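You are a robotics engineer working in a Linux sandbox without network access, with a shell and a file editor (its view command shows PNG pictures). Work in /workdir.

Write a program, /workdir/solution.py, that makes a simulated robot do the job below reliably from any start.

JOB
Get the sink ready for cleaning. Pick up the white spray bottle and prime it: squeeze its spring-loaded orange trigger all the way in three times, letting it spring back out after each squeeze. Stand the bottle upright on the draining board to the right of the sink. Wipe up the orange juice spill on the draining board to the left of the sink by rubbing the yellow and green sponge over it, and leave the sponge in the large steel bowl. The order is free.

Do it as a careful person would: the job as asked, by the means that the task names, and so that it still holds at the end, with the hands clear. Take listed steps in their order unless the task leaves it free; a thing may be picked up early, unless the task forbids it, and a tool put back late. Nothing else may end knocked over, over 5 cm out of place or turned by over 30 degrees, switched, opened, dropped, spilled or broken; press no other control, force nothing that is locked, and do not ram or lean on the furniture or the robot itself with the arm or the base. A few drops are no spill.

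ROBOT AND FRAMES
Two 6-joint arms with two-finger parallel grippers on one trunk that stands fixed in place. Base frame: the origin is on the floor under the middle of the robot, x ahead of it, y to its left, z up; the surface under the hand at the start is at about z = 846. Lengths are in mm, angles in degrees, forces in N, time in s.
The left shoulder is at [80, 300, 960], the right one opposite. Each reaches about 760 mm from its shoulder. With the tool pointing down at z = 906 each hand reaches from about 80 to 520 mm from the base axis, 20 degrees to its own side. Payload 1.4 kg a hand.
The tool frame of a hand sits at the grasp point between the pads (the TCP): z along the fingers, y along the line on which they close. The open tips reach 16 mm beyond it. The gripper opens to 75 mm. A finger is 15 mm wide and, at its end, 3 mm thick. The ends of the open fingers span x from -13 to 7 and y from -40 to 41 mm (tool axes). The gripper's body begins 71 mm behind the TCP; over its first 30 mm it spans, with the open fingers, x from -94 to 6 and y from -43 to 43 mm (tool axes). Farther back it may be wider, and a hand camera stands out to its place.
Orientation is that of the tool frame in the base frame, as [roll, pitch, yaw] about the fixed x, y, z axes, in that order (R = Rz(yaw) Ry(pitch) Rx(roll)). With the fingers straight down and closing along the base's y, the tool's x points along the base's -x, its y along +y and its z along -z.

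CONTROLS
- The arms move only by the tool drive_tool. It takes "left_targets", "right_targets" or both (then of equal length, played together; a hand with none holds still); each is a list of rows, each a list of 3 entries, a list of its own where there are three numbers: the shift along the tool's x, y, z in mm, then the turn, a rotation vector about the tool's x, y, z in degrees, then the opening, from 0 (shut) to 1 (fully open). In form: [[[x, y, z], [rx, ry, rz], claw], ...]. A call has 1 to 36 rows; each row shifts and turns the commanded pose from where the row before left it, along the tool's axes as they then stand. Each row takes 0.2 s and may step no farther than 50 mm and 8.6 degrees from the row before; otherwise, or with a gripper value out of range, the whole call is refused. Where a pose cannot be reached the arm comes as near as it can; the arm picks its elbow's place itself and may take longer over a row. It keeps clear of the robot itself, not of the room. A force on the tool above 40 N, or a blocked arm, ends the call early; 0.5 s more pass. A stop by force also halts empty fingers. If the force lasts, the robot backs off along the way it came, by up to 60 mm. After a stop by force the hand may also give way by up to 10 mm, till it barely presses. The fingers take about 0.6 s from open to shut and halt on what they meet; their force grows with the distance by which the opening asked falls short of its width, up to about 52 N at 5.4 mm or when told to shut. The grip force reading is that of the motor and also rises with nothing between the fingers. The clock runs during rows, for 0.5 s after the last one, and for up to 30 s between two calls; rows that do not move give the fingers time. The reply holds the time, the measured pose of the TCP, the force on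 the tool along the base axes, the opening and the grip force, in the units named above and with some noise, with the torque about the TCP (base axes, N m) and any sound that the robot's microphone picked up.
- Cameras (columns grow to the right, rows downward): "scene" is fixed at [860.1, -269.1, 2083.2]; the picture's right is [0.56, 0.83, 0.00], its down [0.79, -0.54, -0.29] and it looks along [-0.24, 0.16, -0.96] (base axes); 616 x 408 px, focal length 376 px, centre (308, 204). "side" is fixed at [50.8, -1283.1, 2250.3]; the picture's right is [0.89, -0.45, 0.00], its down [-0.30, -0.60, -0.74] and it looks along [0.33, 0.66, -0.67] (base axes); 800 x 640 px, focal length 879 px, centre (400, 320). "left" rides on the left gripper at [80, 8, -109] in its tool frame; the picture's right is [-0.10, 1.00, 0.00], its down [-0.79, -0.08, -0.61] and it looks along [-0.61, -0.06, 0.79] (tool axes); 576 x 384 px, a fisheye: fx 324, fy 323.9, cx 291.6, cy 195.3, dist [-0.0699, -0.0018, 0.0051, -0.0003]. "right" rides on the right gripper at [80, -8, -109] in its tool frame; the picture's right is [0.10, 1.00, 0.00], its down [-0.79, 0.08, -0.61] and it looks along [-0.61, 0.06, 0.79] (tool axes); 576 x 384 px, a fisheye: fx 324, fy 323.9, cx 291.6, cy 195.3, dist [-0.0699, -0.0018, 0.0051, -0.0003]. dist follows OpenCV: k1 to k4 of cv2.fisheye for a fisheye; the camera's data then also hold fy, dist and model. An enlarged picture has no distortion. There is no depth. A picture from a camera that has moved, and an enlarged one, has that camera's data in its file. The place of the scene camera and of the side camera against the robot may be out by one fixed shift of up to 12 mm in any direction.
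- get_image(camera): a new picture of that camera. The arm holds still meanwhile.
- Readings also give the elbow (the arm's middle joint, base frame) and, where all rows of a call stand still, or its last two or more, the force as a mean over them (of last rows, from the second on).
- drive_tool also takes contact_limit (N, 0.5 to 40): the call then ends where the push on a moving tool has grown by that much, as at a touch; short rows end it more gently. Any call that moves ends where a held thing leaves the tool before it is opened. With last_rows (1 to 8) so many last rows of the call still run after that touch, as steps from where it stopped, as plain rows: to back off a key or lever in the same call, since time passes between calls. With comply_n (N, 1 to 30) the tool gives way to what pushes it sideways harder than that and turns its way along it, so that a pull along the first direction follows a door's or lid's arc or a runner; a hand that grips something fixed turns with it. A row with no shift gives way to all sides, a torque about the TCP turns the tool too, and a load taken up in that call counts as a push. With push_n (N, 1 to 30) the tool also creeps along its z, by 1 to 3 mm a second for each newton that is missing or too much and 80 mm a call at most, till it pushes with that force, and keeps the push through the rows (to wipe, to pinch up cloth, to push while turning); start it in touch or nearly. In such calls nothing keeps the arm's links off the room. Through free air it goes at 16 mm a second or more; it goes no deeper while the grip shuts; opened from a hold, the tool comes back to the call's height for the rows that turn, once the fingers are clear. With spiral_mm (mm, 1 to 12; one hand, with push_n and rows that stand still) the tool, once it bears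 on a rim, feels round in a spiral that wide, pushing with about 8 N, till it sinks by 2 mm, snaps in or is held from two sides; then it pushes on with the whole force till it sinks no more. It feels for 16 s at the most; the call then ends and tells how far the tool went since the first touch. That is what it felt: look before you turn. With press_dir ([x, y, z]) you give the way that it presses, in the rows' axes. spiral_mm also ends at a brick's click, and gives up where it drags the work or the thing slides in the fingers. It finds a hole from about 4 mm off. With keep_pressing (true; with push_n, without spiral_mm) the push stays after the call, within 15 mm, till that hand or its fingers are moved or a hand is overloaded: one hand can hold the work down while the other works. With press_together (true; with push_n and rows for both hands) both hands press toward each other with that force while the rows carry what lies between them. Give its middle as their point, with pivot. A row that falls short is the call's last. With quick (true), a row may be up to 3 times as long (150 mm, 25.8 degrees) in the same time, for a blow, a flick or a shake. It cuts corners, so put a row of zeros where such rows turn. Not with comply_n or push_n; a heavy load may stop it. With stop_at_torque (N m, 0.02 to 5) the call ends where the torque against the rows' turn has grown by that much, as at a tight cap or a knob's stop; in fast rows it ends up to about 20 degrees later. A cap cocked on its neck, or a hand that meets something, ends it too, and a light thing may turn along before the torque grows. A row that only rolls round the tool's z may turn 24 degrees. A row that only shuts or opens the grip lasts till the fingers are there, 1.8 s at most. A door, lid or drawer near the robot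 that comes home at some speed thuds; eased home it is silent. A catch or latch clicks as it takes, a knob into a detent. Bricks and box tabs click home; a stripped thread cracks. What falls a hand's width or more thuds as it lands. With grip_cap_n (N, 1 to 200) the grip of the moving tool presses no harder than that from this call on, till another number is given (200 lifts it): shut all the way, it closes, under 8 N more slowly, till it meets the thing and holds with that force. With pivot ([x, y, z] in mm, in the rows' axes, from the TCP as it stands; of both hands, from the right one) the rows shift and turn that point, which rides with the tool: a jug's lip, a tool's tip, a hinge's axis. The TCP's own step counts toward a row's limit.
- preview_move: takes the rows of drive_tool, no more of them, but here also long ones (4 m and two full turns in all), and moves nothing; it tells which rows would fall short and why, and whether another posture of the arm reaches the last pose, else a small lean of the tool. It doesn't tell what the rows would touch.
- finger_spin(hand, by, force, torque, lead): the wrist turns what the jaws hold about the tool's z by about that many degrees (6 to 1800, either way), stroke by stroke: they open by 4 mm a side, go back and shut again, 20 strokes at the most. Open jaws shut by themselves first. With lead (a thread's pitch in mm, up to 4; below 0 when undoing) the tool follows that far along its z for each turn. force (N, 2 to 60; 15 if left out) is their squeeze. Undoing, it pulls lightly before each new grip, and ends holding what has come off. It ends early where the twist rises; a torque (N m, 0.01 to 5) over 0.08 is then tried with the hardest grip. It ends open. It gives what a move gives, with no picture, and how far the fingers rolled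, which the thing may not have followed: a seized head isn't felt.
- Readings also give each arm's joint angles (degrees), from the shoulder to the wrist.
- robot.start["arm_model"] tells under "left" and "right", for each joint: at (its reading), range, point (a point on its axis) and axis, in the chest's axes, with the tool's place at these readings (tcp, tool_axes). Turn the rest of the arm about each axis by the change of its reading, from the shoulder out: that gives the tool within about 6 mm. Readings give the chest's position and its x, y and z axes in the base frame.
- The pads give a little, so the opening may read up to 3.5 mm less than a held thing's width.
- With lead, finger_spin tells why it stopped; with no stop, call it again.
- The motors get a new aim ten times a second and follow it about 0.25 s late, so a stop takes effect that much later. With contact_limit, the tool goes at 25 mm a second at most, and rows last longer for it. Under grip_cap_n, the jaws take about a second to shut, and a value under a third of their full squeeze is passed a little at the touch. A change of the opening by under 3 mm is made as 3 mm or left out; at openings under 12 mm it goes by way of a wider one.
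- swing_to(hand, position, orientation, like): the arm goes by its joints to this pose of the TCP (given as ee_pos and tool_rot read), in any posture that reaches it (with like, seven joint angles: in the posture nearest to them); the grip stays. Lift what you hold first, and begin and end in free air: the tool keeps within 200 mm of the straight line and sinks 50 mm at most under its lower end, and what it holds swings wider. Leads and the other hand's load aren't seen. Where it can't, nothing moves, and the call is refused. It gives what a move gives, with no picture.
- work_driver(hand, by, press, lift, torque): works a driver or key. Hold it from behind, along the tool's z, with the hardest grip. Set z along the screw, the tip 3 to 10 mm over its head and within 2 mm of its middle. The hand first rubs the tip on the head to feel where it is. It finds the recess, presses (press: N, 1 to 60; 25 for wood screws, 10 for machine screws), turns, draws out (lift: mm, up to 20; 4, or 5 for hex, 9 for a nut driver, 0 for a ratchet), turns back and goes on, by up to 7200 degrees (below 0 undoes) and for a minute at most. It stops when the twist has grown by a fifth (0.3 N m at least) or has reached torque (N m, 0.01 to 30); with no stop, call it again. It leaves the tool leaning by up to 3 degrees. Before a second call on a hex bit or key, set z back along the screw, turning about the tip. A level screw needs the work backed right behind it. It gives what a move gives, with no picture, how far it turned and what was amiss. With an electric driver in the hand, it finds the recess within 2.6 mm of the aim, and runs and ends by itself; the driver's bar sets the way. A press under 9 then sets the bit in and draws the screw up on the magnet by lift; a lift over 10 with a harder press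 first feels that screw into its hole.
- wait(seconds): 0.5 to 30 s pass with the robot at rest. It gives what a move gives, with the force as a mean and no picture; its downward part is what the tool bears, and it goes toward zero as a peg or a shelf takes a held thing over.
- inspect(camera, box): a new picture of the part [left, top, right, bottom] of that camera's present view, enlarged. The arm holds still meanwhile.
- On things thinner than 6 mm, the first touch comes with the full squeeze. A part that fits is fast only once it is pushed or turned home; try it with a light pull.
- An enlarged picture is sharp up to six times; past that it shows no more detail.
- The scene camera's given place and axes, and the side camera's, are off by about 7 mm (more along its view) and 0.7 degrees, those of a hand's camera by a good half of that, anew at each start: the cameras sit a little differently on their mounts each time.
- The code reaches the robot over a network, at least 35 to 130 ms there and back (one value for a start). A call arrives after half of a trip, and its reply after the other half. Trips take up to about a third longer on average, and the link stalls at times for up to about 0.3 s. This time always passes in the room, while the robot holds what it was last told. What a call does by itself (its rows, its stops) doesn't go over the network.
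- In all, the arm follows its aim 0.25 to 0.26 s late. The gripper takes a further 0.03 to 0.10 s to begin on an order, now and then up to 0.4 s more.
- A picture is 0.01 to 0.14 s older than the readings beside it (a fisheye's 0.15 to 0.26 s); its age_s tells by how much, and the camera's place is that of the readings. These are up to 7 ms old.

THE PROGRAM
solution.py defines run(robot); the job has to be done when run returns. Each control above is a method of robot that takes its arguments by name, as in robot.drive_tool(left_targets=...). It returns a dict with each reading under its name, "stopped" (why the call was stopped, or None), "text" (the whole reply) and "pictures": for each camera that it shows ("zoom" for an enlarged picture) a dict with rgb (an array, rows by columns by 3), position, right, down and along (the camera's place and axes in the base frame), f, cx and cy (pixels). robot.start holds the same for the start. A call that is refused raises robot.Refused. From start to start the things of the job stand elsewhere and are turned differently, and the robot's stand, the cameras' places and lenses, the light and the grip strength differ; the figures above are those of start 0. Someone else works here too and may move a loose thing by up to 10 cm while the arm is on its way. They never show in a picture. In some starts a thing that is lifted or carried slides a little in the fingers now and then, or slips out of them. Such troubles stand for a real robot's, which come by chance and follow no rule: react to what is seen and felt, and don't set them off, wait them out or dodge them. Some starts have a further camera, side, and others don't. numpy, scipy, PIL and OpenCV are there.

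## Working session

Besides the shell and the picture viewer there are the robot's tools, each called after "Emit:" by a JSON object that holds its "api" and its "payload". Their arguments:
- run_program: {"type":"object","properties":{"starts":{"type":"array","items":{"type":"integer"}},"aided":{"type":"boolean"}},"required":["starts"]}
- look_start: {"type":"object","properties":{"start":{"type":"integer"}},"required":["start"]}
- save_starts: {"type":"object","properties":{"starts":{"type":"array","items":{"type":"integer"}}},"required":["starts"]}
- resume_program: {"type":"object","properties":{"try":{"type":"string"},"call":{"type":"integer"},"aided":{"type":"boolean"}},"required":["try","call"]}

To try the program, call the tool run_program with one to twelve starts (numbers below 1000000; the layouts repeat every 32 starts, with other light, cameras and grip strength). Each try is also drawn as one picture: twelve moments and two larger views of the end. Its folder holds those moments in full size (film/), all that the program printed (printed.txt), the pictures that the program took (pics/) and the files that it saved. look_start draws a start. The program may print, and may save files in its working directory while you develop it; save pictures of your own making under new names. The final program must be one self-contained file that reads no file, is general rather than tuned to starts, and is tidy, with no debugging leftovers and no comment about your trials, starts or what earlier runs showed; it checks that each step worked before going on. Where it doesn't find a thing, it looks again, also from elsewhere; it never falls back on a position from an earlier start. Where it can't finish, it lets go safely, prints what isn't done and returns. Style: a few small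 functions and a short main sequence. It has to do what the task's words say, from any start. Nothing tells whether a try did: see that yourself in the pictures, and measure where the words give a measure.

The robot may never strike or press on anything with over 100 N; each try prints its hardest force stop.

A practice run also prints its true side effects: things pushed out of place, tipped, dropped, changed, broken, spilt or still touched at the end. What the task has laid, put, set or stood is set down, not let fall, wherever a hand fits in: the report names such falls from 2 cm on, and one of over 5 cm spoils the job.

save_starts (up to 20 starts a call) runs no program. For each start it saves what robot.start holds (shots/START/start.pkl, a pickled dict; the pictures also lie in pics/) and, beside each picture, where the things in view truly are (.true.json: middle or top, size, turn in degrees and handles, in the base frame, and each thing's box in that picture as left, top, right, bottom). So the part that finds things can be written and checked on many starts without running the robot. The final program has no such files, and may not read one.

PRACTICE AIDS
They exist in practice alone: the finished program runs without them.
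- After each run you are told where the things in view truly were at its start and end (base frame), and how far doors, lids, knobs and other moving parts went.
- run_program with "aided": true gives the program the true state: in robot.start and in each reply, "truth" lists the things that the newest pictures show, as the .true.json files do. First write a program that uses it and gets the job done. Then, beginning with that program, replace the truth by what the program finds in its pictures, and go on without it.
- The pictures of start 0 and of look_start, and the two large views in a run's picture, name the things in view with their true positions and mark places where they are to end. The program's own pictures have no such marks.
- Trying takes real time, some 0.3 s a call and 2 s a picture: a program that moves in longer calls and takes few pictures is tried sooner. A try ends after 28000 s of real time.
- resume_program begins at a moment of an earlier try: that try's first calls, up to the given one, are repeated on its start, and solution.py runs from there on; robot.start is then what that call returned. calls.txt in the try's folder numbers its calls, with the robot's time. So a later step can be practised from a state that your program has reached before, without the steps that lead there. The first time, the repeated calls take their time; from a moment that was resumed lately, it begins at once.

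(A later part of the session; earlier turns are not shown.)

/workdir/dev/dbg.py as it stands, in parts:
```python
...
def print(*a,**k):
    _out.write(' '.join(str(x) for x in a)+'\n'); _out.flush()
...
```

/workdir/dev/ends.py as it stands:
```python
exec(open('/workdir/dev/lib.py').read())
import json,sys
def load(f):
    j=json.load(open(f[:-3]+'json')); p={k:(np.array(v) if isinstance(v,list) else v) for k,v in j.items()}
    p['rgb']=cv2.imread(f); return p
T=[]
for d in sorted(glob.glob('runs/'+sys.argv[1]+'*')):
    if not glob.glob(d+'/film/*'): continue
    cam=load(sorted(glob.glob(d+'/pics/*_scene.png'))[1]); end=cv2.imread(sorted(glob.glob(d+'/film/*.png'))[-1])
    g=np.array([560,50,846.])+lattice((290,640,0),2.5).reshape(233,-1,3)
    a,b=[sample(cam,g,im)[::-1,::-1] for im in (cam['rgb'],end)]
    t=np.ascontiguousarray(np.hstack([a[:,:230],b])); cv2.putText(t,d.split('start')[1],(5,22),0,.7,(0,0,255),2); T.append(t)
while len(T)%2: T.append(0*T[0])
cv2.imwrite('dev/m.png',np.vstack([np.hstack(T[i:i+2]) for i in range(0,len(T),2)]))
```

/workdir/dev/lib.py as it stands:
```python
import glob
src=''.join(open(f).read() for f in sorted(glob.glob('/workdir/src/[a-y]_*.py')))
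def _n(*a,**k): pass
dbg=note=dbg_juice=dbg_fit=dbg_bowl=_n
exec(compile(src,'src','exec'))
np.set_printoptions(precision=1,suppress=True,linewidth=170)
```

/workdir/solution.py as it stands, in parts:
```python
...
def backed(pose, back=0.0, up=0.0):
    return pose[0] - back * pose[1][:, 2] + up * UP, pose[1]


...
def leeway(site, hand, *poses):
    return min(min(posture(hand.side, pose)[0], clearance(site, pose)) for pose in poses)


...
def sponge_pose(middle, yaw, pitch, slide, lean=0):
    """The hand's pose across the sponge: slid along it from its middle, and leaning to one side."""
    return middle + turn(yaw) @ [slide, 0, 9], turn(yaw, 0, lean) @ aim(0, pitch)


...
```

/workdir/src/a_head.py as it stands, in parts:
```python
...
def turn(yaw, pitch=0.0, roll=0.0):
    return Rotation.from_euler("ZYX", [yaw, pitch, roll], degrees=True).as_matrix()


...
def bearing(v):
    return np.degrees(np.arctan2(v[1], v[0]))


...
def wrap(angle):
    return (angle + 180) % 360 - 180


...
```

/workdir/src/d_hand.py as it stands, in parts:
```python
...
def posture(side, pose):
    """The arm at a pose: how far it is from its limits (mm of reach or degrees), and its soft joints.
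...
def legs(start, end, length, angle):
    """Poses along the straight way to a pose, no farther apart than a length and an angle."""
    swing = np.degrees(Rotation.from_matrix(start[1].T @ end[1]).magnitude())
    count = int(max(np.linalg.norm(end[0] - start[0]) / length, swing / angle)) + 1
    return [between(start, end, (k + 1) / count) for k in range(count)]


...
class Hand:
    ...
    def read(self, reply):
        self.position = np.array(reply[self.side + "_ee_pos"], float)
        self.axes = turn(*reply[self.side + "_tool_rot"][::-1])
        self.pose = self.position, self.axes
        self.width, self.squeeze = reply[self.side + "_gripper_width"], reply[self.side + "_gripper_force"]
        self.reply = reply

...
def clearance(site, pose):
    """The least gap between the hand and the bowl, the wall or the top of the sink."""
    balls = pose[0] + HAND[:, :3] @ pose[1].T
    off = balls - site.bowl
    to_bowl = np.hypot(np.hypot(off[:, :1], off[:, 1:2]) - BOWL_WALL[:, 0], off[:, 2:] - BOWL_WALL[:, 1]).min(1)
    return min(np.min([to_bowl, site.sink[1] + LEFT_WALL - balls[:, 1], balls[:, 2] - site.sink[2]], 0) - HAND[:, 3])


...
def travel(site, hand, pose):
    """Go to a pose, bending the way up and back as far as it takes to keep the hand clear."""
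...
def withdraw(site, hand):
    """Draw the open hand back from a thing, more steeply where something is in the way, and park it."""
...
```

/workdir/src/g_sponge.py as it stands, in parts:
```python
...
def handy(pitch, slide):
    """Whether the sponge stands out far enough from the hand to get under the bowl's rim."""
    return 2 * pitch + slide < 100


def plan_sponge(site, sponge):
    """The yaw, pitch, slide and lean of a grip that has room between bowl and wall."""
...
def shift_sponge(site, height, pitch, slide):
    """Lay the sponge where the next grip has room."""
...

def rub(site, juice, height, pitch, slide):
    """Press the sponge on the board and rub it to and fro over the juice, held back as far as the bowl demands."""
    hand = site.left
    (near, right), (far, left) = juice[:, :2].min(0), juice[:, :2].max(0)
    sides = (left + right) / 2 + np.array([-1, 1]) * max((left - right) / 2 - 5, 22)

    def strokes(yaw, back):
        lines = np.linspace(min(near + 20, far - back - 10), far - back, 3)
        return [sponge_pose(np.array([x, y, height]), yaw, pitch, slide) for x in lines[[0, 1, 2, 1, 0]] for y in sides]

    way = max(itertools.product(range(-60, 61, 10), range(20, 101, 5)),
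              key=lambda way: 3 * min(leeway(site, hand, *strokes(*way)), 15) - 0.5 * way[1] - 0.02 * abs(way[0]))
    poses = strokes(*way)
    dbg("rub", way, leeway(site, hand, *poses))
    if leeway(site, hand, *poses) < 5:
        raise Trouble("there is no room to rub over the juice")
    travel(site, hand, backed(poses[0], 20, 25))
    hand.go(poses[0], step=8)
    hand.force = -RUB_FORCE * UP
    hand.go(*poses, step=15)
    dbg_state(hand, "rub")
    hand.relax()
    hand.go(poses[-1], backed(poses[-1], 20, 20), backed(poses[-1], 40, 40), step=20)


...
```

```bash
cd /workdir && cat > dev/room21.py <<'E'
import sys; sys.path.insert(0,'/workdir')
from solution import *
site=SimpleNamespace(sink=np.array([605.,-50,846]),bowl=np.array([675.,371,991]))
hand=SimpleNamespace(side='left')
for pitch in (60,70,80,90,100):
  for slide in (-26,-14,0,14):
    out=[]
    for lay in (pitch,min(pitch,90),min(pitch,80)):
        best=max(((min(leeway(site,hand,backed(sponge_pose(np.r_[site.sink[:2]+[-220,425],863+45*np.sin(np.radians(pitch-lay))],yaw,lay,slide),0,u)) for u in range(0,71,10)),yaw) for yaw in range(-10,41,10)))
        out.append('%3d: %5.1f (yaw %3d)'%(lay,*best))
    print(pitch,slide,' | '.join(out))
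E
python3 dev/room21.py
```

```text
60 -26  60:  31.2 (yaw  40) |  60:  31.2 (yaw  40) |  60:  31.2 (yaw  40)
60 -14  60:  32.5 (yaw -10) |  60:  32.5 (yaw -10) |  60:  32.5 (yaw -10)
60 0  60:  33.9 (yaw   0) |  60:  33.9 (yaw   0) |  60:  33.9 (yaw   0)
60 14  60:  23.4 (yaw   0) |  60:  23.4 (yaw   0) |  60:  23.4 (yaw   0)
70 -26  70:  39.1 (yaw -10) |  70:  39.1 (yaw -10) |  70:  39.1 (yaw -10)
70 -14  70:  34.5 (yaw   0) |  70:  34.5 (yaw   0) |  70:  34.5 (yaw   0)
70 0  70:  20.7 (yaw   0) |  70:  20.7 (yaw   0) |  70:  20.7 (yaw   0)
70 14  70:   7.0 (yaw   0) |  70:   7.0 (yaw   0) |  70:   7.0 (yaw   0)
80 -26  80:  29.4 (yaw   0) |  80:  29.4 (yaw   0) |  80:  29.4 (yaw   0)
80 -14  80:  19.2 (yaw   0) |  80:  19.2 (yaw   0) |  80:  19.2 (yaw   0)
80 0  80:   5.6 (yaw   0) |  80:   5.6 (yaw   0) |  80:   5.6 (yaw   0)
80 14  80:  -7.8 (yaw   0) |  80:  -7.8 (yaw   0) |  80:  -7.8 (yaw   0)
90 -26  90:  17.4 (yaw   0) |  90:  17.4 (yaw   0) |  80:  27.6 (yaw   0)
90 -14  90:   5.6 (yaw   0) |  90:   5.6 (yaw   0) |  80:  19.0 (yaw   0)
90 0  90:  -8.0 (yaw   0) |  90:  -8.0 (yaw   0) |  80:   5.3 (yaw   0)
90 14  90: -18.3 (yaw -10) |  90: -18.3 (yaw -10) |  80:  -8.3 (yaw   0)
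100 -26 100:  -0.3 (yaw   0) |  90:  16.7 (yaw   0) |  80:  25.9 (yaw   0)
100 -14 100:  -5.6 (yaw   0) |  90:   5.5 (yaw   0) |  80:  18.9 (yaw   0)
100 0 100: -19.2 (yaw   0) |  90:  -8.3 (yaw   0) |  80:   5.1 (yaw   0)
100 14 100: -18.7 (yaw  20) |  90: -18.0 (yaw  20) |  80:  -8.6 (yaw   0)
```

```bash
cd /workdir && cat src/g_sponge.py | sed -n 55,115p; cat > dev/room_all.py <<'E'
exec(open('/workdir/dev/lib.py').read())
import json
hand=SimpleNamespace(side='left')
for n in range(31):
    T={}
    for f in glob.glob(f'shots/{n}/pics/*.true.json'):
        for t in json.load(open(f))['things']: T[t['name']]=t
    b=T['right draining board']['top']; site=SimpleNamespace(sink=np.array([b[0],b[1]+385,846.]),bowl=np.array(T['large steel bowl']['centre'][:2]+[991.]))
    s=T['sponge']; c=np.array(s['corners'])
    e=[c[1]-c[0],c[2]-c[1]]; e=max(e,key=lambda v:np.linalg.norm(v[:2])); yaw=bearing(e)
    sp=(np.array(s['centre']),turn(yaw))
    g=plan_sponge(site,sp)
    pose=sponge_pose(sp[0],*g); room=min(clearance(site,one) for one in (pose,backed(pose,35),backed(pose,60,15),backed(pose,50,25)))
    line='%2d sponge %s yaw %4.0f grip %4.0f %s room %.0f'%(n,sp[0]-site.sink,yaw,wrap(g[0]),g[1:],room)
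    if not handy(g[1],g[2]):
        pitch,slide=g[1:3]
        for tilt in (0,10,20):
            best=max(((min(leeway(site,hand,backed(sponge_pose(np.r_[site.sink[:2]+[-220,425],863+45*np.sin(np.radians(tilt))],yaw,pitch-tilt,slide),0,u)) for u in range(0,71,10)),yaw) for yaw in range(-10,41,10)))
            line+=' | %d: %.0f@%d'%(tilt,*best)
    print(line)
E
python3 dev/room_all.py
```

```text
def survey_juice(site):
    """What is left of the spill, as seen past either side of the sponge."""
    for places in ((220, 460), (160, 290, 400, 500)):
        juice = np.vstack([find_juice(pic, site.sink, site.bowl) for pic in board_views(site, *places)])
        if site.spill is None and len(juice) > 20 * DROP:
            site.spill = np.median(juice, 0)
        if site.spill is not None:
            return juice[np.linalg.norm(juice - site.spill, axis=1) < 75]
    raise Trouble("no spill is seen")


def sponge_pose(middle, yaw, pitch, slide, lean=0):
    """The hand's pose across the sponge: slid along it from its middle, and leaning to one side."""
    return middle + turn(yaw) @ [slide, 0, 9], turn(yaw, 0, lean) @ aim(0, pitch)


def handy(pitch, slide):
    """Whether the sponge stands out far enough from the hand to get under the bowl's rim."""
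    return 2 * pitch + slide < 100


def plan_sponge(site, sponge):
    """The yaw, pitch, slide and lean of a grip that has room between bowl and wall."""
    def merit(grip):
        _, pitch, slide, lean = grip
        pose = sponge_pose(sponge[0], *grip)
        way = pose, backed(pose, 35), backed(pose, 60, 15)
        room = min(14, *(min(2 * posture("left", one)[0], clearance(site, one)) for one in way))
        return room + 7 * handy(pitch, slide) - 0.1 * abs(pitch - 54) - 0.1 * abs(slide + 14) - 0.4 * abs(lean)

    yaws, pitches = (yaw_of(sponge), yaw_of(sponge) + 180), (48, 54, 60, 70, 80, 90, 100)
    return max(itertools.product(yaws, pitches, (-26, -14, 0, 14), (0, -6, 6, -12, 12)), key=merit)


def take_sponge(site, sponge, parts):
    """Take the sponge by its long sides and raise it; gives the height at which it lay, the pitch and the slide."""
    hand = site.left
    yaw, pitch, slide, lean = plan_sponge(site, sponge)
    dbg("sponge way", int(wrap(yaw)), pitch, slide, lean, int(clearance(site, sponge_pose(sponge[0], yaw, pitch, slide, lean))))
    travel(site, hand, backed(sponge_pose(sponge[0], yaw, pitch, slide, lean), 60, 15))
    for back in (35, 0):
        score, position, axes, _ = search_shape(hand.look(), [parts], sponge_colours, sponge[0], yaws_near(sponge))
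        dbg_fit(hand, "sponge", score, (position, axes), parts)
        if score < 1000 or np.linalg.norm(position - sponge[0]) > 45:
            raise Trouble("the sponge is not where it was")
        sponge, yaw = (position, axes), yaw + wrap(bearing(axes[:, 0]) - yaw_of(sponge))
        hand.steer(backed(sponge_pose(position, yaw, pitch, slide, lean), back), within=2.5, step=12)
    hand.grip(0, SPONGE_FORCE)
    hand.rest = hand.goal
    hand.held = [(1.08 * np.vstack([corners for _, corners in parts]) - [slide, 0, 9]) @ aim(0, pitch)]
    dbg_state(hand, "gripped")
    hand.go(backed(hand.goal, 15, 10), backed(hand.goal, 50, 25), step=20)
    if not hand.holds():
        raise Trouble("the sponge did not come with the fingers")
    return position[2], pitch, slide


def shift_sponge(site, height, pitch, slide):
    """Lay the sponge where the next grip has room."""
 0 sponge [-213.  448.   18.] yaw -164 grip   16 (54, -14, 0) room 42
 1 sponge [-229.  413.   16.] yaw   89 grip   89 (54, -14, 0) room 31
 2 sponge [-192.  496.   17.] yaw -104 grip   76 (54, -14, -6) room 16
 3 sponge [-192.  464.   17.] yaw -107 grip   73 (54, -14, -12) room 18
 4 sponge [-220.  506.   17.] yaw   93 grip   93 (54, -14, -6) room 17
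 5 sponge [-209.  420.   17.] yaw  -94 grip   86 (54, -14, 0) room 13
 6 sponge [-208.  493.   17.] yaw -114 grip   66 (54, -14, 0) room 20
 7 sponge [-208.  517.   18.] yaw   99 grip   99 (54, -14, -6) room 13
 8 sponge [-188.  426.   17.] yaw   98 grip   98 (54, -14, -12) room 9
 9 sponge [-210.  499.   17.] yaw  120 grip  120 (80, -14, -12) room 18 | 0: 19@0 | 10: 32@0 | 20: 43@10
10 sponge [-207.  461.   17.] yaw -136 grip   44 (54, -14, 0) room 20
11 sponge [-195.  500.   17.] yaw  103 grip  103 (54, -14, -12) room 8
12 sponge [-202.  511.   17.] yaw  156 grip  -24 (60, -26, 12) room 13
13 sponge [-223.  465.   17.] yaw  101 grip  101 (60, -26, 0) room 14
14 sponge [-205.  459.   17.] yaw  168 grip  -12 (54, -14, 0) room 48
15 sponge [-211.  412.   17.] yaw -173 grip    7 (54, -14, 0) room 48
16 sponge [-207.  499.   17.] yaw  172 grip   -8 (54, -14, 0) room 29
17 sponge [-216.  435.   16.] yaw  105 grip  105 (54, -14, -6) room 17
18 sponge [-199.  411.   16.] yaw -144 grip   36 (54, -14, 0) room 20
19 sponge [-219.  413.   16.] yaw   92 grip   92 (54, -14, 0) room 21
20 sponge [-210.  423.   17.] yaw  169 grip  -11 (54, -14, 0) room 46
21 sponge [-212.  451.   17.] yaw  126 grip  126 (100, -14, 0) room 14 | 0: -6@0 | 10: 5@0 | 20: 19@0
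22 sponge [-200.  465.   17.] yaw  167 grip  -13 (54, -14, 0) room 45
23 sponge [-205.  459.   17.] yaw -142 grip   38 (54, -14, 0) room 21
24 sponge [-199.  499.   17.] yaw  179 grip   -1 (54, -14, 0) room 37
25 sponge [-208.  488.   17.] yaw -141 grip   39 (54, -14, 0) room 26
26 sponge [-196.  505.   18.] yaw -113 grip   67 (54, -26, 0) room 13
27 sponge [-206.  502.   17.] yaw -113 grip   67 (54, -14, 0) room 20
28 sponge [-207.  501.   17.] yaw -154 grip   26 (54, -14, 0) room 33
29 sponge [-216.  498.   18.] yaw  130 grip  130 (90, -14, -12) room 14 | 0: 6@0 | 10: 19@0 | 20: 32@0
30 sponge [-211.  472.   17.] yaw -141 grip   39 (54, -14, 0) room 27
```

```bash
cd /workdir && cp -r src dev/src_036 && python3 - <<'E'
p='src/g_sponge.py'; s=open(p).read()
a=s.index('def shift_sponge'); b=s.index('def rub(')
print(s[a:b])
s=s[:a]+'''def shift_sponge(site, height, pitch, slide):
    """Lay the sponge where the next grip has room, near end first if the hand has to lean back from the bowl."""
    hand, tilt = site.left, np.clip(pitch - 70, 0, 20)
    middle = np.r_[site.sink[:2] + [-220, 425], height + (45 + slide) * np.sin(np.radians(tilt))]
    poses = [sponge_pose(middle, yaw, pitch - tilt, slide) for yaw in range(-10, 41, 10)]
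    pose = max(poses, key=lambda pose: leeway(site, hand, pose, backed(pose, 0, 30), backed(pose, 0, 60)))
    travel(site, hand, backed(pose, 0, 30))
    set_down(hand, pose)
    withdraw(site, hand)


'''+s[b:]
open(p,'w').write(s)
E
cat > dev/room_path.py <<'E'
exec(open('/workdir/dev/lib.py').read())
import json
class Fake:
    side='left'; trim=(np.zeros(3),np.eye(3)); held=[]; rest=None
    def __init__(s,site,pose): s.site=site; s.goal=s.command=s.pose=pose; s.position=pose[0]; s.log=[]
    def go(s,*poses,step=0):
        for p in poses:
            L=legs(s.goal,p,8,4)
            s.log.append('%.0f/%.0f'%(min(clearance(s.site,q) for q in L),min(posture('left',q)[0] for q in L)))
            s.goal=s.command=s.pose=p; s.position=p[0]
        s.log.append('|')
    def relax(s): pass
def set_down(hand,pose): hand.go(pose); hand.log.append('down')
for n in (9,21,29):
    T={}
    for f in glob.glob(f'shots/{n}/pics/*.true.json'):
        for t in json.load(open(f))['things']: T[t['name']]=t
    b=T['right draining board']['top']; site=SimpleNamespace(sink=np.array([b[0],b[1]+385,846.]),bowl=np.array(T['large steel bowl']['centre'][:2]+[991.]))
    s=T['sponge']; c=np.array(s['corners'])
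    e=max([c[1]-c[0],c[2]-c[1]],key=lambda v:np.linalg.norm(v[:2]))
    for dy in (-5,0,5):
        sp=(np.array(s['centre']),turn(bearing(e)+dy)); g=plan_sponge(site,sp); pose=sponge_pose(sp[0],*g)
        site.left=Fake(site,backed(pose,50,25))
        if not handy(*g[1:3]): shift_sponge(site,863,*g[1:3])
        print(n,int(wrap(g[0])),g[1:],' '.join(site.left.log))
E
python3 dev/room_path.py
```

```text
def shift_sponge(site, height, pitch, slide):
    """Lay the sponge where the next grip has room."""
    poses = [sponge_pose(np.r_[site.sink[:2] + [-220, 425], height], yaw, pitch, slide) for yaw in range(-10, 41, 10)]
    pose = max(poses, key=lambda pose: leeway(site, site.left, pose, backed(pose, 0, 30)))
    dbg("shift", leeway(site, site.left, pose, backed(pose, 0, 30)))
    travel(site, site.left, backed(pose, 0, 30))
    set_down(site.left, pose)
    withdraw(site, site.left)



9 114 (54, -14, -12) 
9 119 (80, -14, -12) 32/30 20/42 | 34/43 | down 38/32 | 82/25 | 104/25 157/24 |
9 124 (90, -14, -12) 24/27 22/37 | 34/42 | down 37/31 | 85/23 | 108/24 159/24 |
21 120 (100, -14, 0) 25/21 16/28 | 19/37 | down 23/25 | 60/17 | 90/18 146/23 |
21 125 (100, -14, 0) 27/16 18/17 | 19/37 | down 23/25 | 60/17 | 90/18 146/23 |
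21 -49 (70, -14, 6) 31/34 31/44 | 34/41 | down 40/39 | 79/31 | 103/29 153/24 |
29 125 (80, -14, -12) 36/26 21/41 | 34/44 | down 38/34 | 82/26 | 105/27 174/24 |
29 130 (90, -14, -12) 26/28 24/38 | 34/43 | down 37/33 | 85/25 | 109/26 175/24 |
29 -44 (80, -14, 12) 25/29 33/36 | 34/44 | down 38/34 | 82/26 | 105/27 174/24 |
```

```bash
cd /workdir && sh dev/final.sh && cp solution.py dev/final_050.py && diff dev/final_036.py solution.py
```

```text
1101 lines
926,931c926,933
<     """Lay the sponge where the next grip has room."""
<     poses = [sponge_pose(np.r_[site.sink[:2] + [-220, 425], height], yaw, pitch, slide) for yaw in range(-10, 41, 10)]
<     pose = max(poses, key=lambda pose: leeway(site, site.left, pose, backed(pose, 0, 30)))
<     travel(site, site.left, backed(pose, 0, 30))
<     set_down(site.left, pose)
<     withdraw(site, site.left)
---
>     """Lay the sponge where the next grip has room, near end first if the hand has to lean back from the bowl."""
>     hand, tilt = site.left, np.clip(pitch - 70, 0, 20)
>     middle = np.r_[site.sink[:2] + [-220, 425], height + (45 + slide) * np.sin(np.radians(tilt))]
>     poses = [sponge_pose(middle, yaw, pitch - tilt, slide) for yaw in range(-10, 41, 10)]
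>     pose = max(poses, key=lambda pose: leeway(site, hand, pose, backed(pose, 0, 30), backed(pose, 0, 60)))
>     travel(site, hand, backed(pose, 0, 30))
>     set_down(hand, pose)
>     withdraw(site, hand)
```

Emit:
{"api": "run_program", "payload": {"starts": [1717,2005,2037,2069,2013,2045,2077,2025,2057], "aided": false}}

```text
start 1717: the program ran to its end; ended at 288 s after 142 calls; force stops 0; side effects: none; picture: runs/050_start1717/film.png
truly, at the start (base frame, mm): spray bottle middle [576.0, -117.0, 832.0], turned -137.0 degrees; spray bottle trigger middle [603.0, -92.0, 922.0], turned to -0.0 degrees (shut 0.0, open 20.0); right draining board top [605.0, -435.0, 846.0], turned -90.0 degrees; sponge middle [393.0, 401.0, 863.0]; large steel bowl middle [675.0, 371.0, 919.0], turned -90.0 degrees; black cupboard door middle [321.0, 231.0, 473.0], turned to 0.0 degrees (shut 0.0, open 92.0); white cupboard door middle [321.0, -311.0, 473.0], turned to 0.0 degrees (shut 0.0, open 110.0); stop cock middle [203.0, 552.0, 1160.0], turned to 90.0 degrees (shut 0.0, open 90.0)
truly, at the end (base frame, mm): spray bottle middle [524.0, -447.0, 981.0], turned -179.0 degrees; spray bottle trigger middle [560.0, -446.0, 1072.0], turned to -0.0 degrees (shut 0.0, open 20.0); right draining board top [605.0, -435.0, 846.0], turned -90.0 degrees; sponge middle [728.0, 386.0, 871.0]; large steel bowl middle [675.0, 371.0, 919.0], turned -90.0 degrees; stop cock middle [203.0, 552.0, 1160.0], turned to 90.0 degrees (shut 0.0, open 90.0)
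truly, parts that move: spray bottle trigger turns from 0 (shut) to 20 (open) degrees: -0 at the start, -0 to 20 on the way, -0 at the end; black cupboard door turns from 0 (shut) to 92 (open) degrees: 0 at the start, 0 to 0 on the way, 0 at the end; white cupboard door turns from 0 (shut) to 110 (open) degrees: 0 at the start, 0 to 0 on the way, 0 at the end; stop cock turns from 0 (shut) to 90 (open) degrees: 90 at the start, 90 to 90 on the way, 90 at the end; tap lever turns from 0 (shut) to 90 (open) degrees: 0 at the start, 0 to 0 on the way, 0 at the end

start 2005: the program ran to its end; ended at 297 s after 144 calls; force stops 0; side effects: none; picture: runs/050_start2005/film.png
truly, at the start (base frame, mm): spray bottle middle [576.0, -117.0, 832.0], turned -137.0 degrees; spray bottle trigger middle [603.0, -92.0, 922.0], turned to -0.0 degrees (shut 0.0, open 20.0); right draining board top [605.0, -435.0, 846.0], turned -90.0 degrees; sponge middle [393.0, 401.0, 863.0]; large steel bowl middle [675.0, 371.0, 919.0], turned -90.0 degrees; black cupboard door middle [321.0, 231.0, 473.0], turned to 0.0 degrees (shut 0.0, open 92.0); white cupboard door middle [321.0, -311.0, 473.0], turned to 0.0 degrees (shut 0.0, open 110.0); stop cock middle [203.0, 552.0, 1160.0], turned to 90.0 degrees (shut 0.0, open 90.0)
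truly, at the end (base frame, mm): spray bottle middle [520.0, -426.0, 981.0], turned -179.0 degrees; spray bottle trigger middle [557.0, -426.0, 1072.0], turned to -0.0 degrees (shut 0.0, open 20.0); right draining board top [605.0, -435.0, 846.0], turned -90.0 degrees; sponge middle [730.0, 375.0, 871.0]; large steel bowl middle [675.0, 371.0, 919.0], turned -90.0 degrees; stop cock middle [203.0, 552.0, 1160.0], turned to 90.0 degrees (shut 0.0, open 90.0)
truly, parts that move: spray bottle trigger turns from 0 (shut) to 20 (open) degrees: -0 at the start, -0 to 20 on the way, -0 at the end; black cupboard door turns from 0 (shut) to 92 (open) degrees: 0 at the start, 0 to 0 on the way, 0 at the end; white cupboard door turns from 0 (shut) to 110 (open) degrees: 0 at the start, 0 to 0 on the way, 0 at the end; stop cock turns from 0 (shut) to 90 (open) degrees: 90 at the start, 90 to 90 on the way, 90 at the end; tap lever turns from 0 (shut) to 90 (open) degrees: 0 at the start, 0 to 0 on the way, 0 at the end

start 2037: the program ran to its end; ended at 295 s after 142 calls; force stops 0; side effects: none; picture: runs/050_start2037/film.png
truly, at the start (base frame, mm): spray bottle middle [576.0, -117.0, 832.0], turned -137.0 degrees; spray bottle trigger middle [603.0, -92.0, 922.0], turned to -0.0 degrees (shut 0.0, open 20.0); right draining board top [605.0, -435.0, 846.0], turned -90.0 degrees; sponge middle [393.0, 401.0, 863.0]; large steel bowl middle [675.0, 371.0, 919.0], turned -90.0 degrees; black cupboard door middle [321.0, 231.0, 473.0], turned to 0.0 degrees (shut 0.0, open 92.0); white cupboard door middle [321.0, -311.0, 473.0], turned to 0.0 degrees (shut 0.0, open 110.0); stop cock middle [203.0, 552.0, 1160.0], turned to 90.0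 degrees (shut 0.0, open 90.0)
truly, at the end (base frame, mm): spray bottle middle [513.0, -454.0, 981.0], turned -179.0 degrees; spray bottle trigger middle [550.0, -454.0, 1072.0], turned to -0.0 degrees (shut 0.0, open 20.0); right draining board top [605.0, -435.0, 846.0], turned -90.0 degrees; sponge middle [725.0, 371.0, 870.0]; large steel bowl middle [675.0, 371.0, 919.0], turned -90.0 degrees; stop cock middle [203.0, 552.0, 1160.0], turned to 90.0 degrees (shut 0.0, open 90.0)
truly, parts that move: spray bottle trigger turns from 0 (shut) to 20 (open) degrees: -0 at the start, -0 to 20 on the way, -0 at the end; black cupboard door turns from 0 (shut) to 92 (open) degrees: 0 at the start, 0 to 0 on the way, 0 at the end; white cupboard door turns from 0 (shut) to 110 (open) degrees: 0 at the start, 0 to 0 on the way, 0 at the end; stop cock turns from 0 (shut) to 90 (open) degrees: 90 at the start, 90 to 90 on the way, 90 at the end; tap lever turns from 0 (shut) to 90 (open) degrees: 0 at the start, 0 to 0 on the way, 0 at the end

start 2069: the program ran to its end; ended at 297 s after 145 calls; force stops 0; side effects: none; picture: runs/050_start2069/film.png
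truly, at the start (base frame, mm): spray bottle middle [576.0, -117.0, 832.0], turned -137.0 degrees; spray bottle trigger middle [603.0, -92.0, 922.0], turned to -0.0 degrees (shut 0.0, open 20.0); right draining board top [605.0, -435.0, 846.0], turned -90.0 degrees; sponge middle [393.0, 401.0, 863.0]; large steel bowl middle [675.0, 371.0, 919.0], turned -90.0 degrees; black cupboard door middle [321.0, 231.0, 473.0], turned to 0.0 degrees (shut 0.0, open 92.0); white cupboard door middle [321.0, -311.0, 473.0], turned to 0.0 degrees (shut 0.0, open 110.0); stop cock middle [203.0, 552.0, 1160.0], turned to 90.0 degrees (shut 0.0, open 90.0)
truly, at the end (base frame, mm): spray bottle middle [504.0, -430.0, 981.0], turned -179.0 degrees; spray bottle trigger middle [540.0, -430.0, 1072.0], turned to -0.0 degrees (shut 0.0, open 20.0); right draining board top [605.0, -435.0, 846.0], turned -90.0 degrees; sponge middle [727.0, 374.0, 871.0]; large steel bowl middle [675.0, 371.0, 919.0], turned -90.0 degrees; stop cock middle [203.0, 552.0, 1160.0], turned to 90.0 degrees (shut 0.0, open 90.0)
truly, parts that move: spray bottle trigger turns from 0 (shut) to 20 (open) degrees: -0 at the start, -0 to 20 on the way, -0 at the end; black cupboard door turns from 0 (shut) to 92 (open) degrees: 0 at the start, 0 to 0 on the way, 0 at the end; white cupboard door turns from 0 (shut) to 110 (open) degrees: 0 at the start, 0 to 0 on the way, 0 at the end; stop cock turns from 0 (shut) to 90 (open) degrees: 90 at the start, 90 to 90 on the way, 90 at the end; tap lever turns from 0 (shut) to 90 (open) degrees: 0 at the start, 0 to 0 on the way, 0 at the end

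start 2013: the program ran to its end; ended at 308 s after 145 calls; force stops 0; side effects: none; picture: runs/050_start2013/film.png
truly, at the start (base frame, mm): spray bottle middle [559.0, -40.0, 832.0], turned 140.0 degrees; spray bottle trigger middle [587.0, -63.0, 922.0], turned to -0.0 degrees (shut 0.0, open 20.0); right draining board top [655.0, -335.0, 846.0], turned -90.0 degrees; sponge middle [439.0, 548.0, 864.0]; large steel bowl middle [725.0, 471.0, 919.0], turned -90.0 degrees; black cupboard door middle [371.0, 331.0, 473.0], turned to 0.0 degrees (shut 0.0, open 92.0); white cupboard door middle [371.0, -211.0, 473.0], turned to 0.0 degrees (shut 0.0, open 110.0)
truly, at the end (base frame, mm): spray bottle middle [562.0, -332.0, 981.0], turned 180.0 degrees; spray bottle trigger middle [599.0, -332.0, 1072.0], turned to -0.0 degrees (shut 0.0, open 20.0); right draining board top [655.0, -335.0, 846.0], turned -90.0 degrees; sponge middle [791.0, 458.0, 874.0]; large steel bowl middle [725.0, 471.0, 919.0], turned -90.0 degrees; stop cock middle [253.0, 652.0, 1160.0], turned to 90.0 degrees (shut 0.0, open 90.0)
truly, parts that move: spray bottle trigger turns from 0 (shut) to 20 (open) degrees: -0 at the start, -0 to 20 on the way, -0 at the end; black cupboard door turns from 0 (shut) to 92 (open) degrees: 0 at the start, 0 to 0 on the way, 0 at the end; white cupboard door turns from 0 (shut) to 110 (open) degrees: 0 at the start, 0 to 0 on the way, 0 at the end; stop cock turns from 0 (shut) to 90 (open) degrees: 90 at the start, 90 to 90 on the way, 90 at the end; tap lever turns from 0 (shut) to 90 (open) degrees: 0 at the start, 0 to 0 on the way, 0 at the end; socket switch turns from -9 (shut) to 9 (open) degrees: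 -9 at the start, -9 to -9 on the way, -9 at the end

start 2045: the program ran to its end; ended at 315 s after 146 calls; force stops 0; side effects: none; picture: runs/050_start2045/film.png
truly, at the start (base frame, mm): spray bottle middle [559.0, -40.0, 832.0], turned 140.0 degrees; spray bottle trigger middle [587.0, -63.0, 922.0], turned to -0.0 degrees (shut 0.0, open 20.0); right draining board top [655.0, -335.0, 846.0], turned -90.0 degrees; sponge middle [439.0, 548.0, 864.0]; large steel bowl middle [725.0, 471.0, 919.0], turned -90.0 degrees; black cupboard door middle [371.0, 331.0, 473.0], turned to 0.0 degrees (shut 0.0, open 92.0); white cupboard door middle [371.0, -211.0, 473.0], turned to 0.0 degrees (shut 0.0, open 110.0)
truly, at the end (base frame, mm): spray bottle middle [572.0, -338.0, 981.0], turned 180.0 degrees; spray bottle trigger middle [609.0, -338.0, 1072.0], turned to -0.0 degrees (shut 0.0, open 20.0); right draining board top [655.0, -335.0, 846.0], turned -90.0 degrees; sponge middle [790.0, 454.0, 874.0]; large steel bowl middle [725.0, 471.0, 919.0], turned -90.0 degrees; stop cock middle [253.0, 652.0, 1160.0], turned to 90.0 degrees (shut 0.0, open 90.0)
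truly, parts that move: spray bottle trigger turns from 0 (shut) to 20 (open) degrees: -0 at the start, -0 to 20 on the way, -0 at the end; black cupboard door turns from 0 (shut) to 92 (open) degrees: 0 at the start, 0 to 0 on the way, 0 at the end; white cupboard door turns from 0 (shut) to 110 (open) degrees: 0 at the start, 0 to 0 on the way, 0 at the end; stop cock turns from 0 (shut) to 90 (open) degrees: 90 at the start, 90 to 90 on the way, 90 at the end; tap lever turns from 0 (shut) to 90 (open) degrees: 0 at the start, 0 to 0 on the way, 0 at the end; socket switch turns from -9 (shut) to 9 (open) degrees: -9 at the start, -9 to -9 on the way, -9 at the end

start 2077: the program ran to its end; ended at 300 s after 146 calls; force stops 0; side effects: none; picture: runs/050_start2077/film.png
truly, at the start (base frame, mm): spray bottle middle [559.0, -40.0, 832.0], turned 140.0 degrees; spray bottle trigger middle [587.0, -63.0, 922.0], turned to -0.0 degrees (shut 0.0, open 20.0); right draining board top [655.0, -335.0, 846.0], turned -90.0 degrees; sponge middle [439.0, 548.0, 864.0]; large steel bowl middle [725.0, 471.0, 919.0], turned -90.0 degrees; black cupboard door middle [371.0, 331.0, 473.0], turned to 0.0 degrees (shut 0.0, open 92.0); white cupboard door middle [371.0, -211.0, 473.0], turned to 0.0 degrees (shut 0.0, open 110.0)
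truly, at the end (base frame, mm): spray bottle middle [558.0, -333.0, 981.0], turned 179.0 degrees; spray bottle trigger middle [595.0, -334.0, 1072.0], turned to -0.0 degrees (shut 0.0, open 20.0); right draining board top [655.0, -335.0, 846.0], turned -90.0 degrees; sponge middle [788.0, 463.0, 873.0]; large steel bowl middle [725.0, 471.0, 919.0], turned -90.0 degrees; stop cock middle [253.0, 652.0, 1160.0], turned to 90.0 degrees (shut 0.0, open 90.0)
truly, parts that move: spray bottle trigger turns from 0 (shut) to 20 (open) degrees: -0 at the start, -0 to 20 on the way, -0 at the end; black cupboard door turns from 0 (shut) to 92 (open) degrees: 0 at the start, 0 to 0 on the way, 0 at the end; white cupboard door turns from 0 (shut) to 110 (open) degrees: 0 at the start, 0 to 0 on the way, 0 at the end; stop cock turns from 0 (shut) to 90 (open) degrees: 90 at the start, 90 to 90 on the way, 90 at the end; socket switch turns from -9 (shut) to 9 (open) degrees: -9 at the start, -9 to -9 on the way, -9 at the end

start 2025: the program ran to its end; ended at 371 s after 175 calls; force stops 0; side effects: none; picture: runs/050_start2025/film.png
truly, at the start (base frame, mm): spray bottle middle [499.0, 27.0, 832.0], turned 89.0 degrees; spray bottle trigger middle [498.0, -10.0, 922.0], turned to -0.0 degrees (shut 0.0, open 20.0); right draining board top [605.0, -285.0, 846.0], turned -90.0 degrees; sponge middle [395.0, 599.0, 863.0]; large steel bowl middle [675.0, 521.0, 919.0], turned -90.0 degrees; black cupboard door middle [321.0, 381.0, 473.0], turned to 0.0 degrees (shut 0.0, open 92.0); white cupboard door middle [321.0, -161.0, 473.0], turned to 0.0 degrees (shut 0.0, open 110.0)
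truly, at the end (base frame, mm): spray bottle middle [535.0, -287.0, 981.0], turned 180.0 degrees; spray bottle trigger middle [571.0, -287.0, 1072.0], turned to -0.0 degrees (shut 0.0, open 20.0); right draining board top [605.0, -285.0, 846.0], turned -90.0 degrees; sponge middle [745.0, 547.0, 875.0]; large steel bowl middle [675.0, 521.0, 919.0], turned -90.0 degrees; stop cock middle [203.0, 702.0, 1160.0], turned to 90.0 degrees (shut 0.0, open 90.0)
truly, parts that move: spray bottle trigger turns from 0 (shut) to 20 (open) degrees: -0 at the start, -0 to 20 on the way, -0 at the end; black cupboard door turns from 0 (shut) to 92 (open) degrees: 0 at the start, 0 to 0 on the way, 0 at the end; white cupboard door turns from 0 (shut) to 110 (open) degrees: 0 at the start, 0 to 0 on the way, 0 at the end; stop cock turns from 0 (shut) to 90 (open) degrees: 90 at the start, 90 to 90 on the way, 90 at the end; tap lever turns from 0 (shut) to 90 (open) degrees: 0 at the start, 0 to 0 on the way, 0 at the end; socket switch turns from -9 (shut) to 9 (open) degrees: -9 at the start, -9 to -9 on the way, -9 at the end

start 2057: the program ran to its end; ended at 389 s after 179 calls; force stops 0; side effects: none; picture: runs/050_start2057/film.png
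truly, at the start (base frame, mm): spray bottle middle [499.0, 27.0, 832.0], turned 89.0 degrees; spray bottle trigger middle [498.0, -10.0, 922.0], turned to -0.0 degrees (shut 0.0, open 20.0); right draining board top [605.0, -285.0, 846.0], turned -90.0 degrees; sponge middle [395.0, 599.0, 863.0]; large steel bowl middle [675.0, 521.0, 919.0], turned -90.0 degrees; black cupboard door middle [321.0, 381.0, 473.0], turned to 0.0 degrees (shut 0.0, open 92.0); white cupboard door middle [321.0, -161.0, 473.0], turned to 0.0 degrees (shut 0.0, open 110.0)
truly, at the end (base frame, mm): spray bottle middle [538.0, -289.0, 981.0], turned -180.0 degrees; spray bottle trigger middle [575.0, -289.0, 1072.0], turned to -0.0 degrees (shut 0.0, open 20.0); right draining board top [605.0, -285.0, 846.0], turned -90.0 degrees; sponge middle [745.0, 538.0, 875.0]; large steel bowl middle [675.0, 521.0, 919.0], turned -90.0 degrees; stop cock middle [203.0, 702.0, 1160.0], turned to 90.0 degrees (shut 0.0, open 90.0)
truly, parts that move: spray bottle trigger turns from 0 (shut) to 20 (open) degrees: -0 at the start, -0 to 20 on the way, -0 at the end; black cupboard door turns from 0 (shut) to 92 (open) degrees: 0 at the start, 0 to 0 on the way, 0 at the end; white cupboard door turns from 0 (shut) to 110 (open) degrees: 0 at the start, 0 to 0 on the way, 0 at the end; stop cock turns from 0 (shut) to 90 (open) degrees: 90 at the start, 90 to 90 on the way, 90 at the end; tap lever turns from 0 (shut) to 90 (open) degrees: 0 at the start, 0 to 0 on the way, 0 at the end; socket switch turns from -9 (shut) to 9 (open) degrees: -9 at the start, -9 to -9 on the way, -9 at the end
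```

```bash
cd /workdir && for d in runs/050_*; do echo "== $d: $(cat $d/printed.txt | tr '\n' '|')"; done; python3 dev/ends.py 050
```

```text
== runs/050_start1717: 
== runs/050_start2005: 
== runs/050_start2013: 
== runs/050_start2025: 
== runs/050_start2037: 
== runs/050_start2045: 
== runs/050_start2057: 
== runs/050_start2069: 
== runs/050_start2077: 
```

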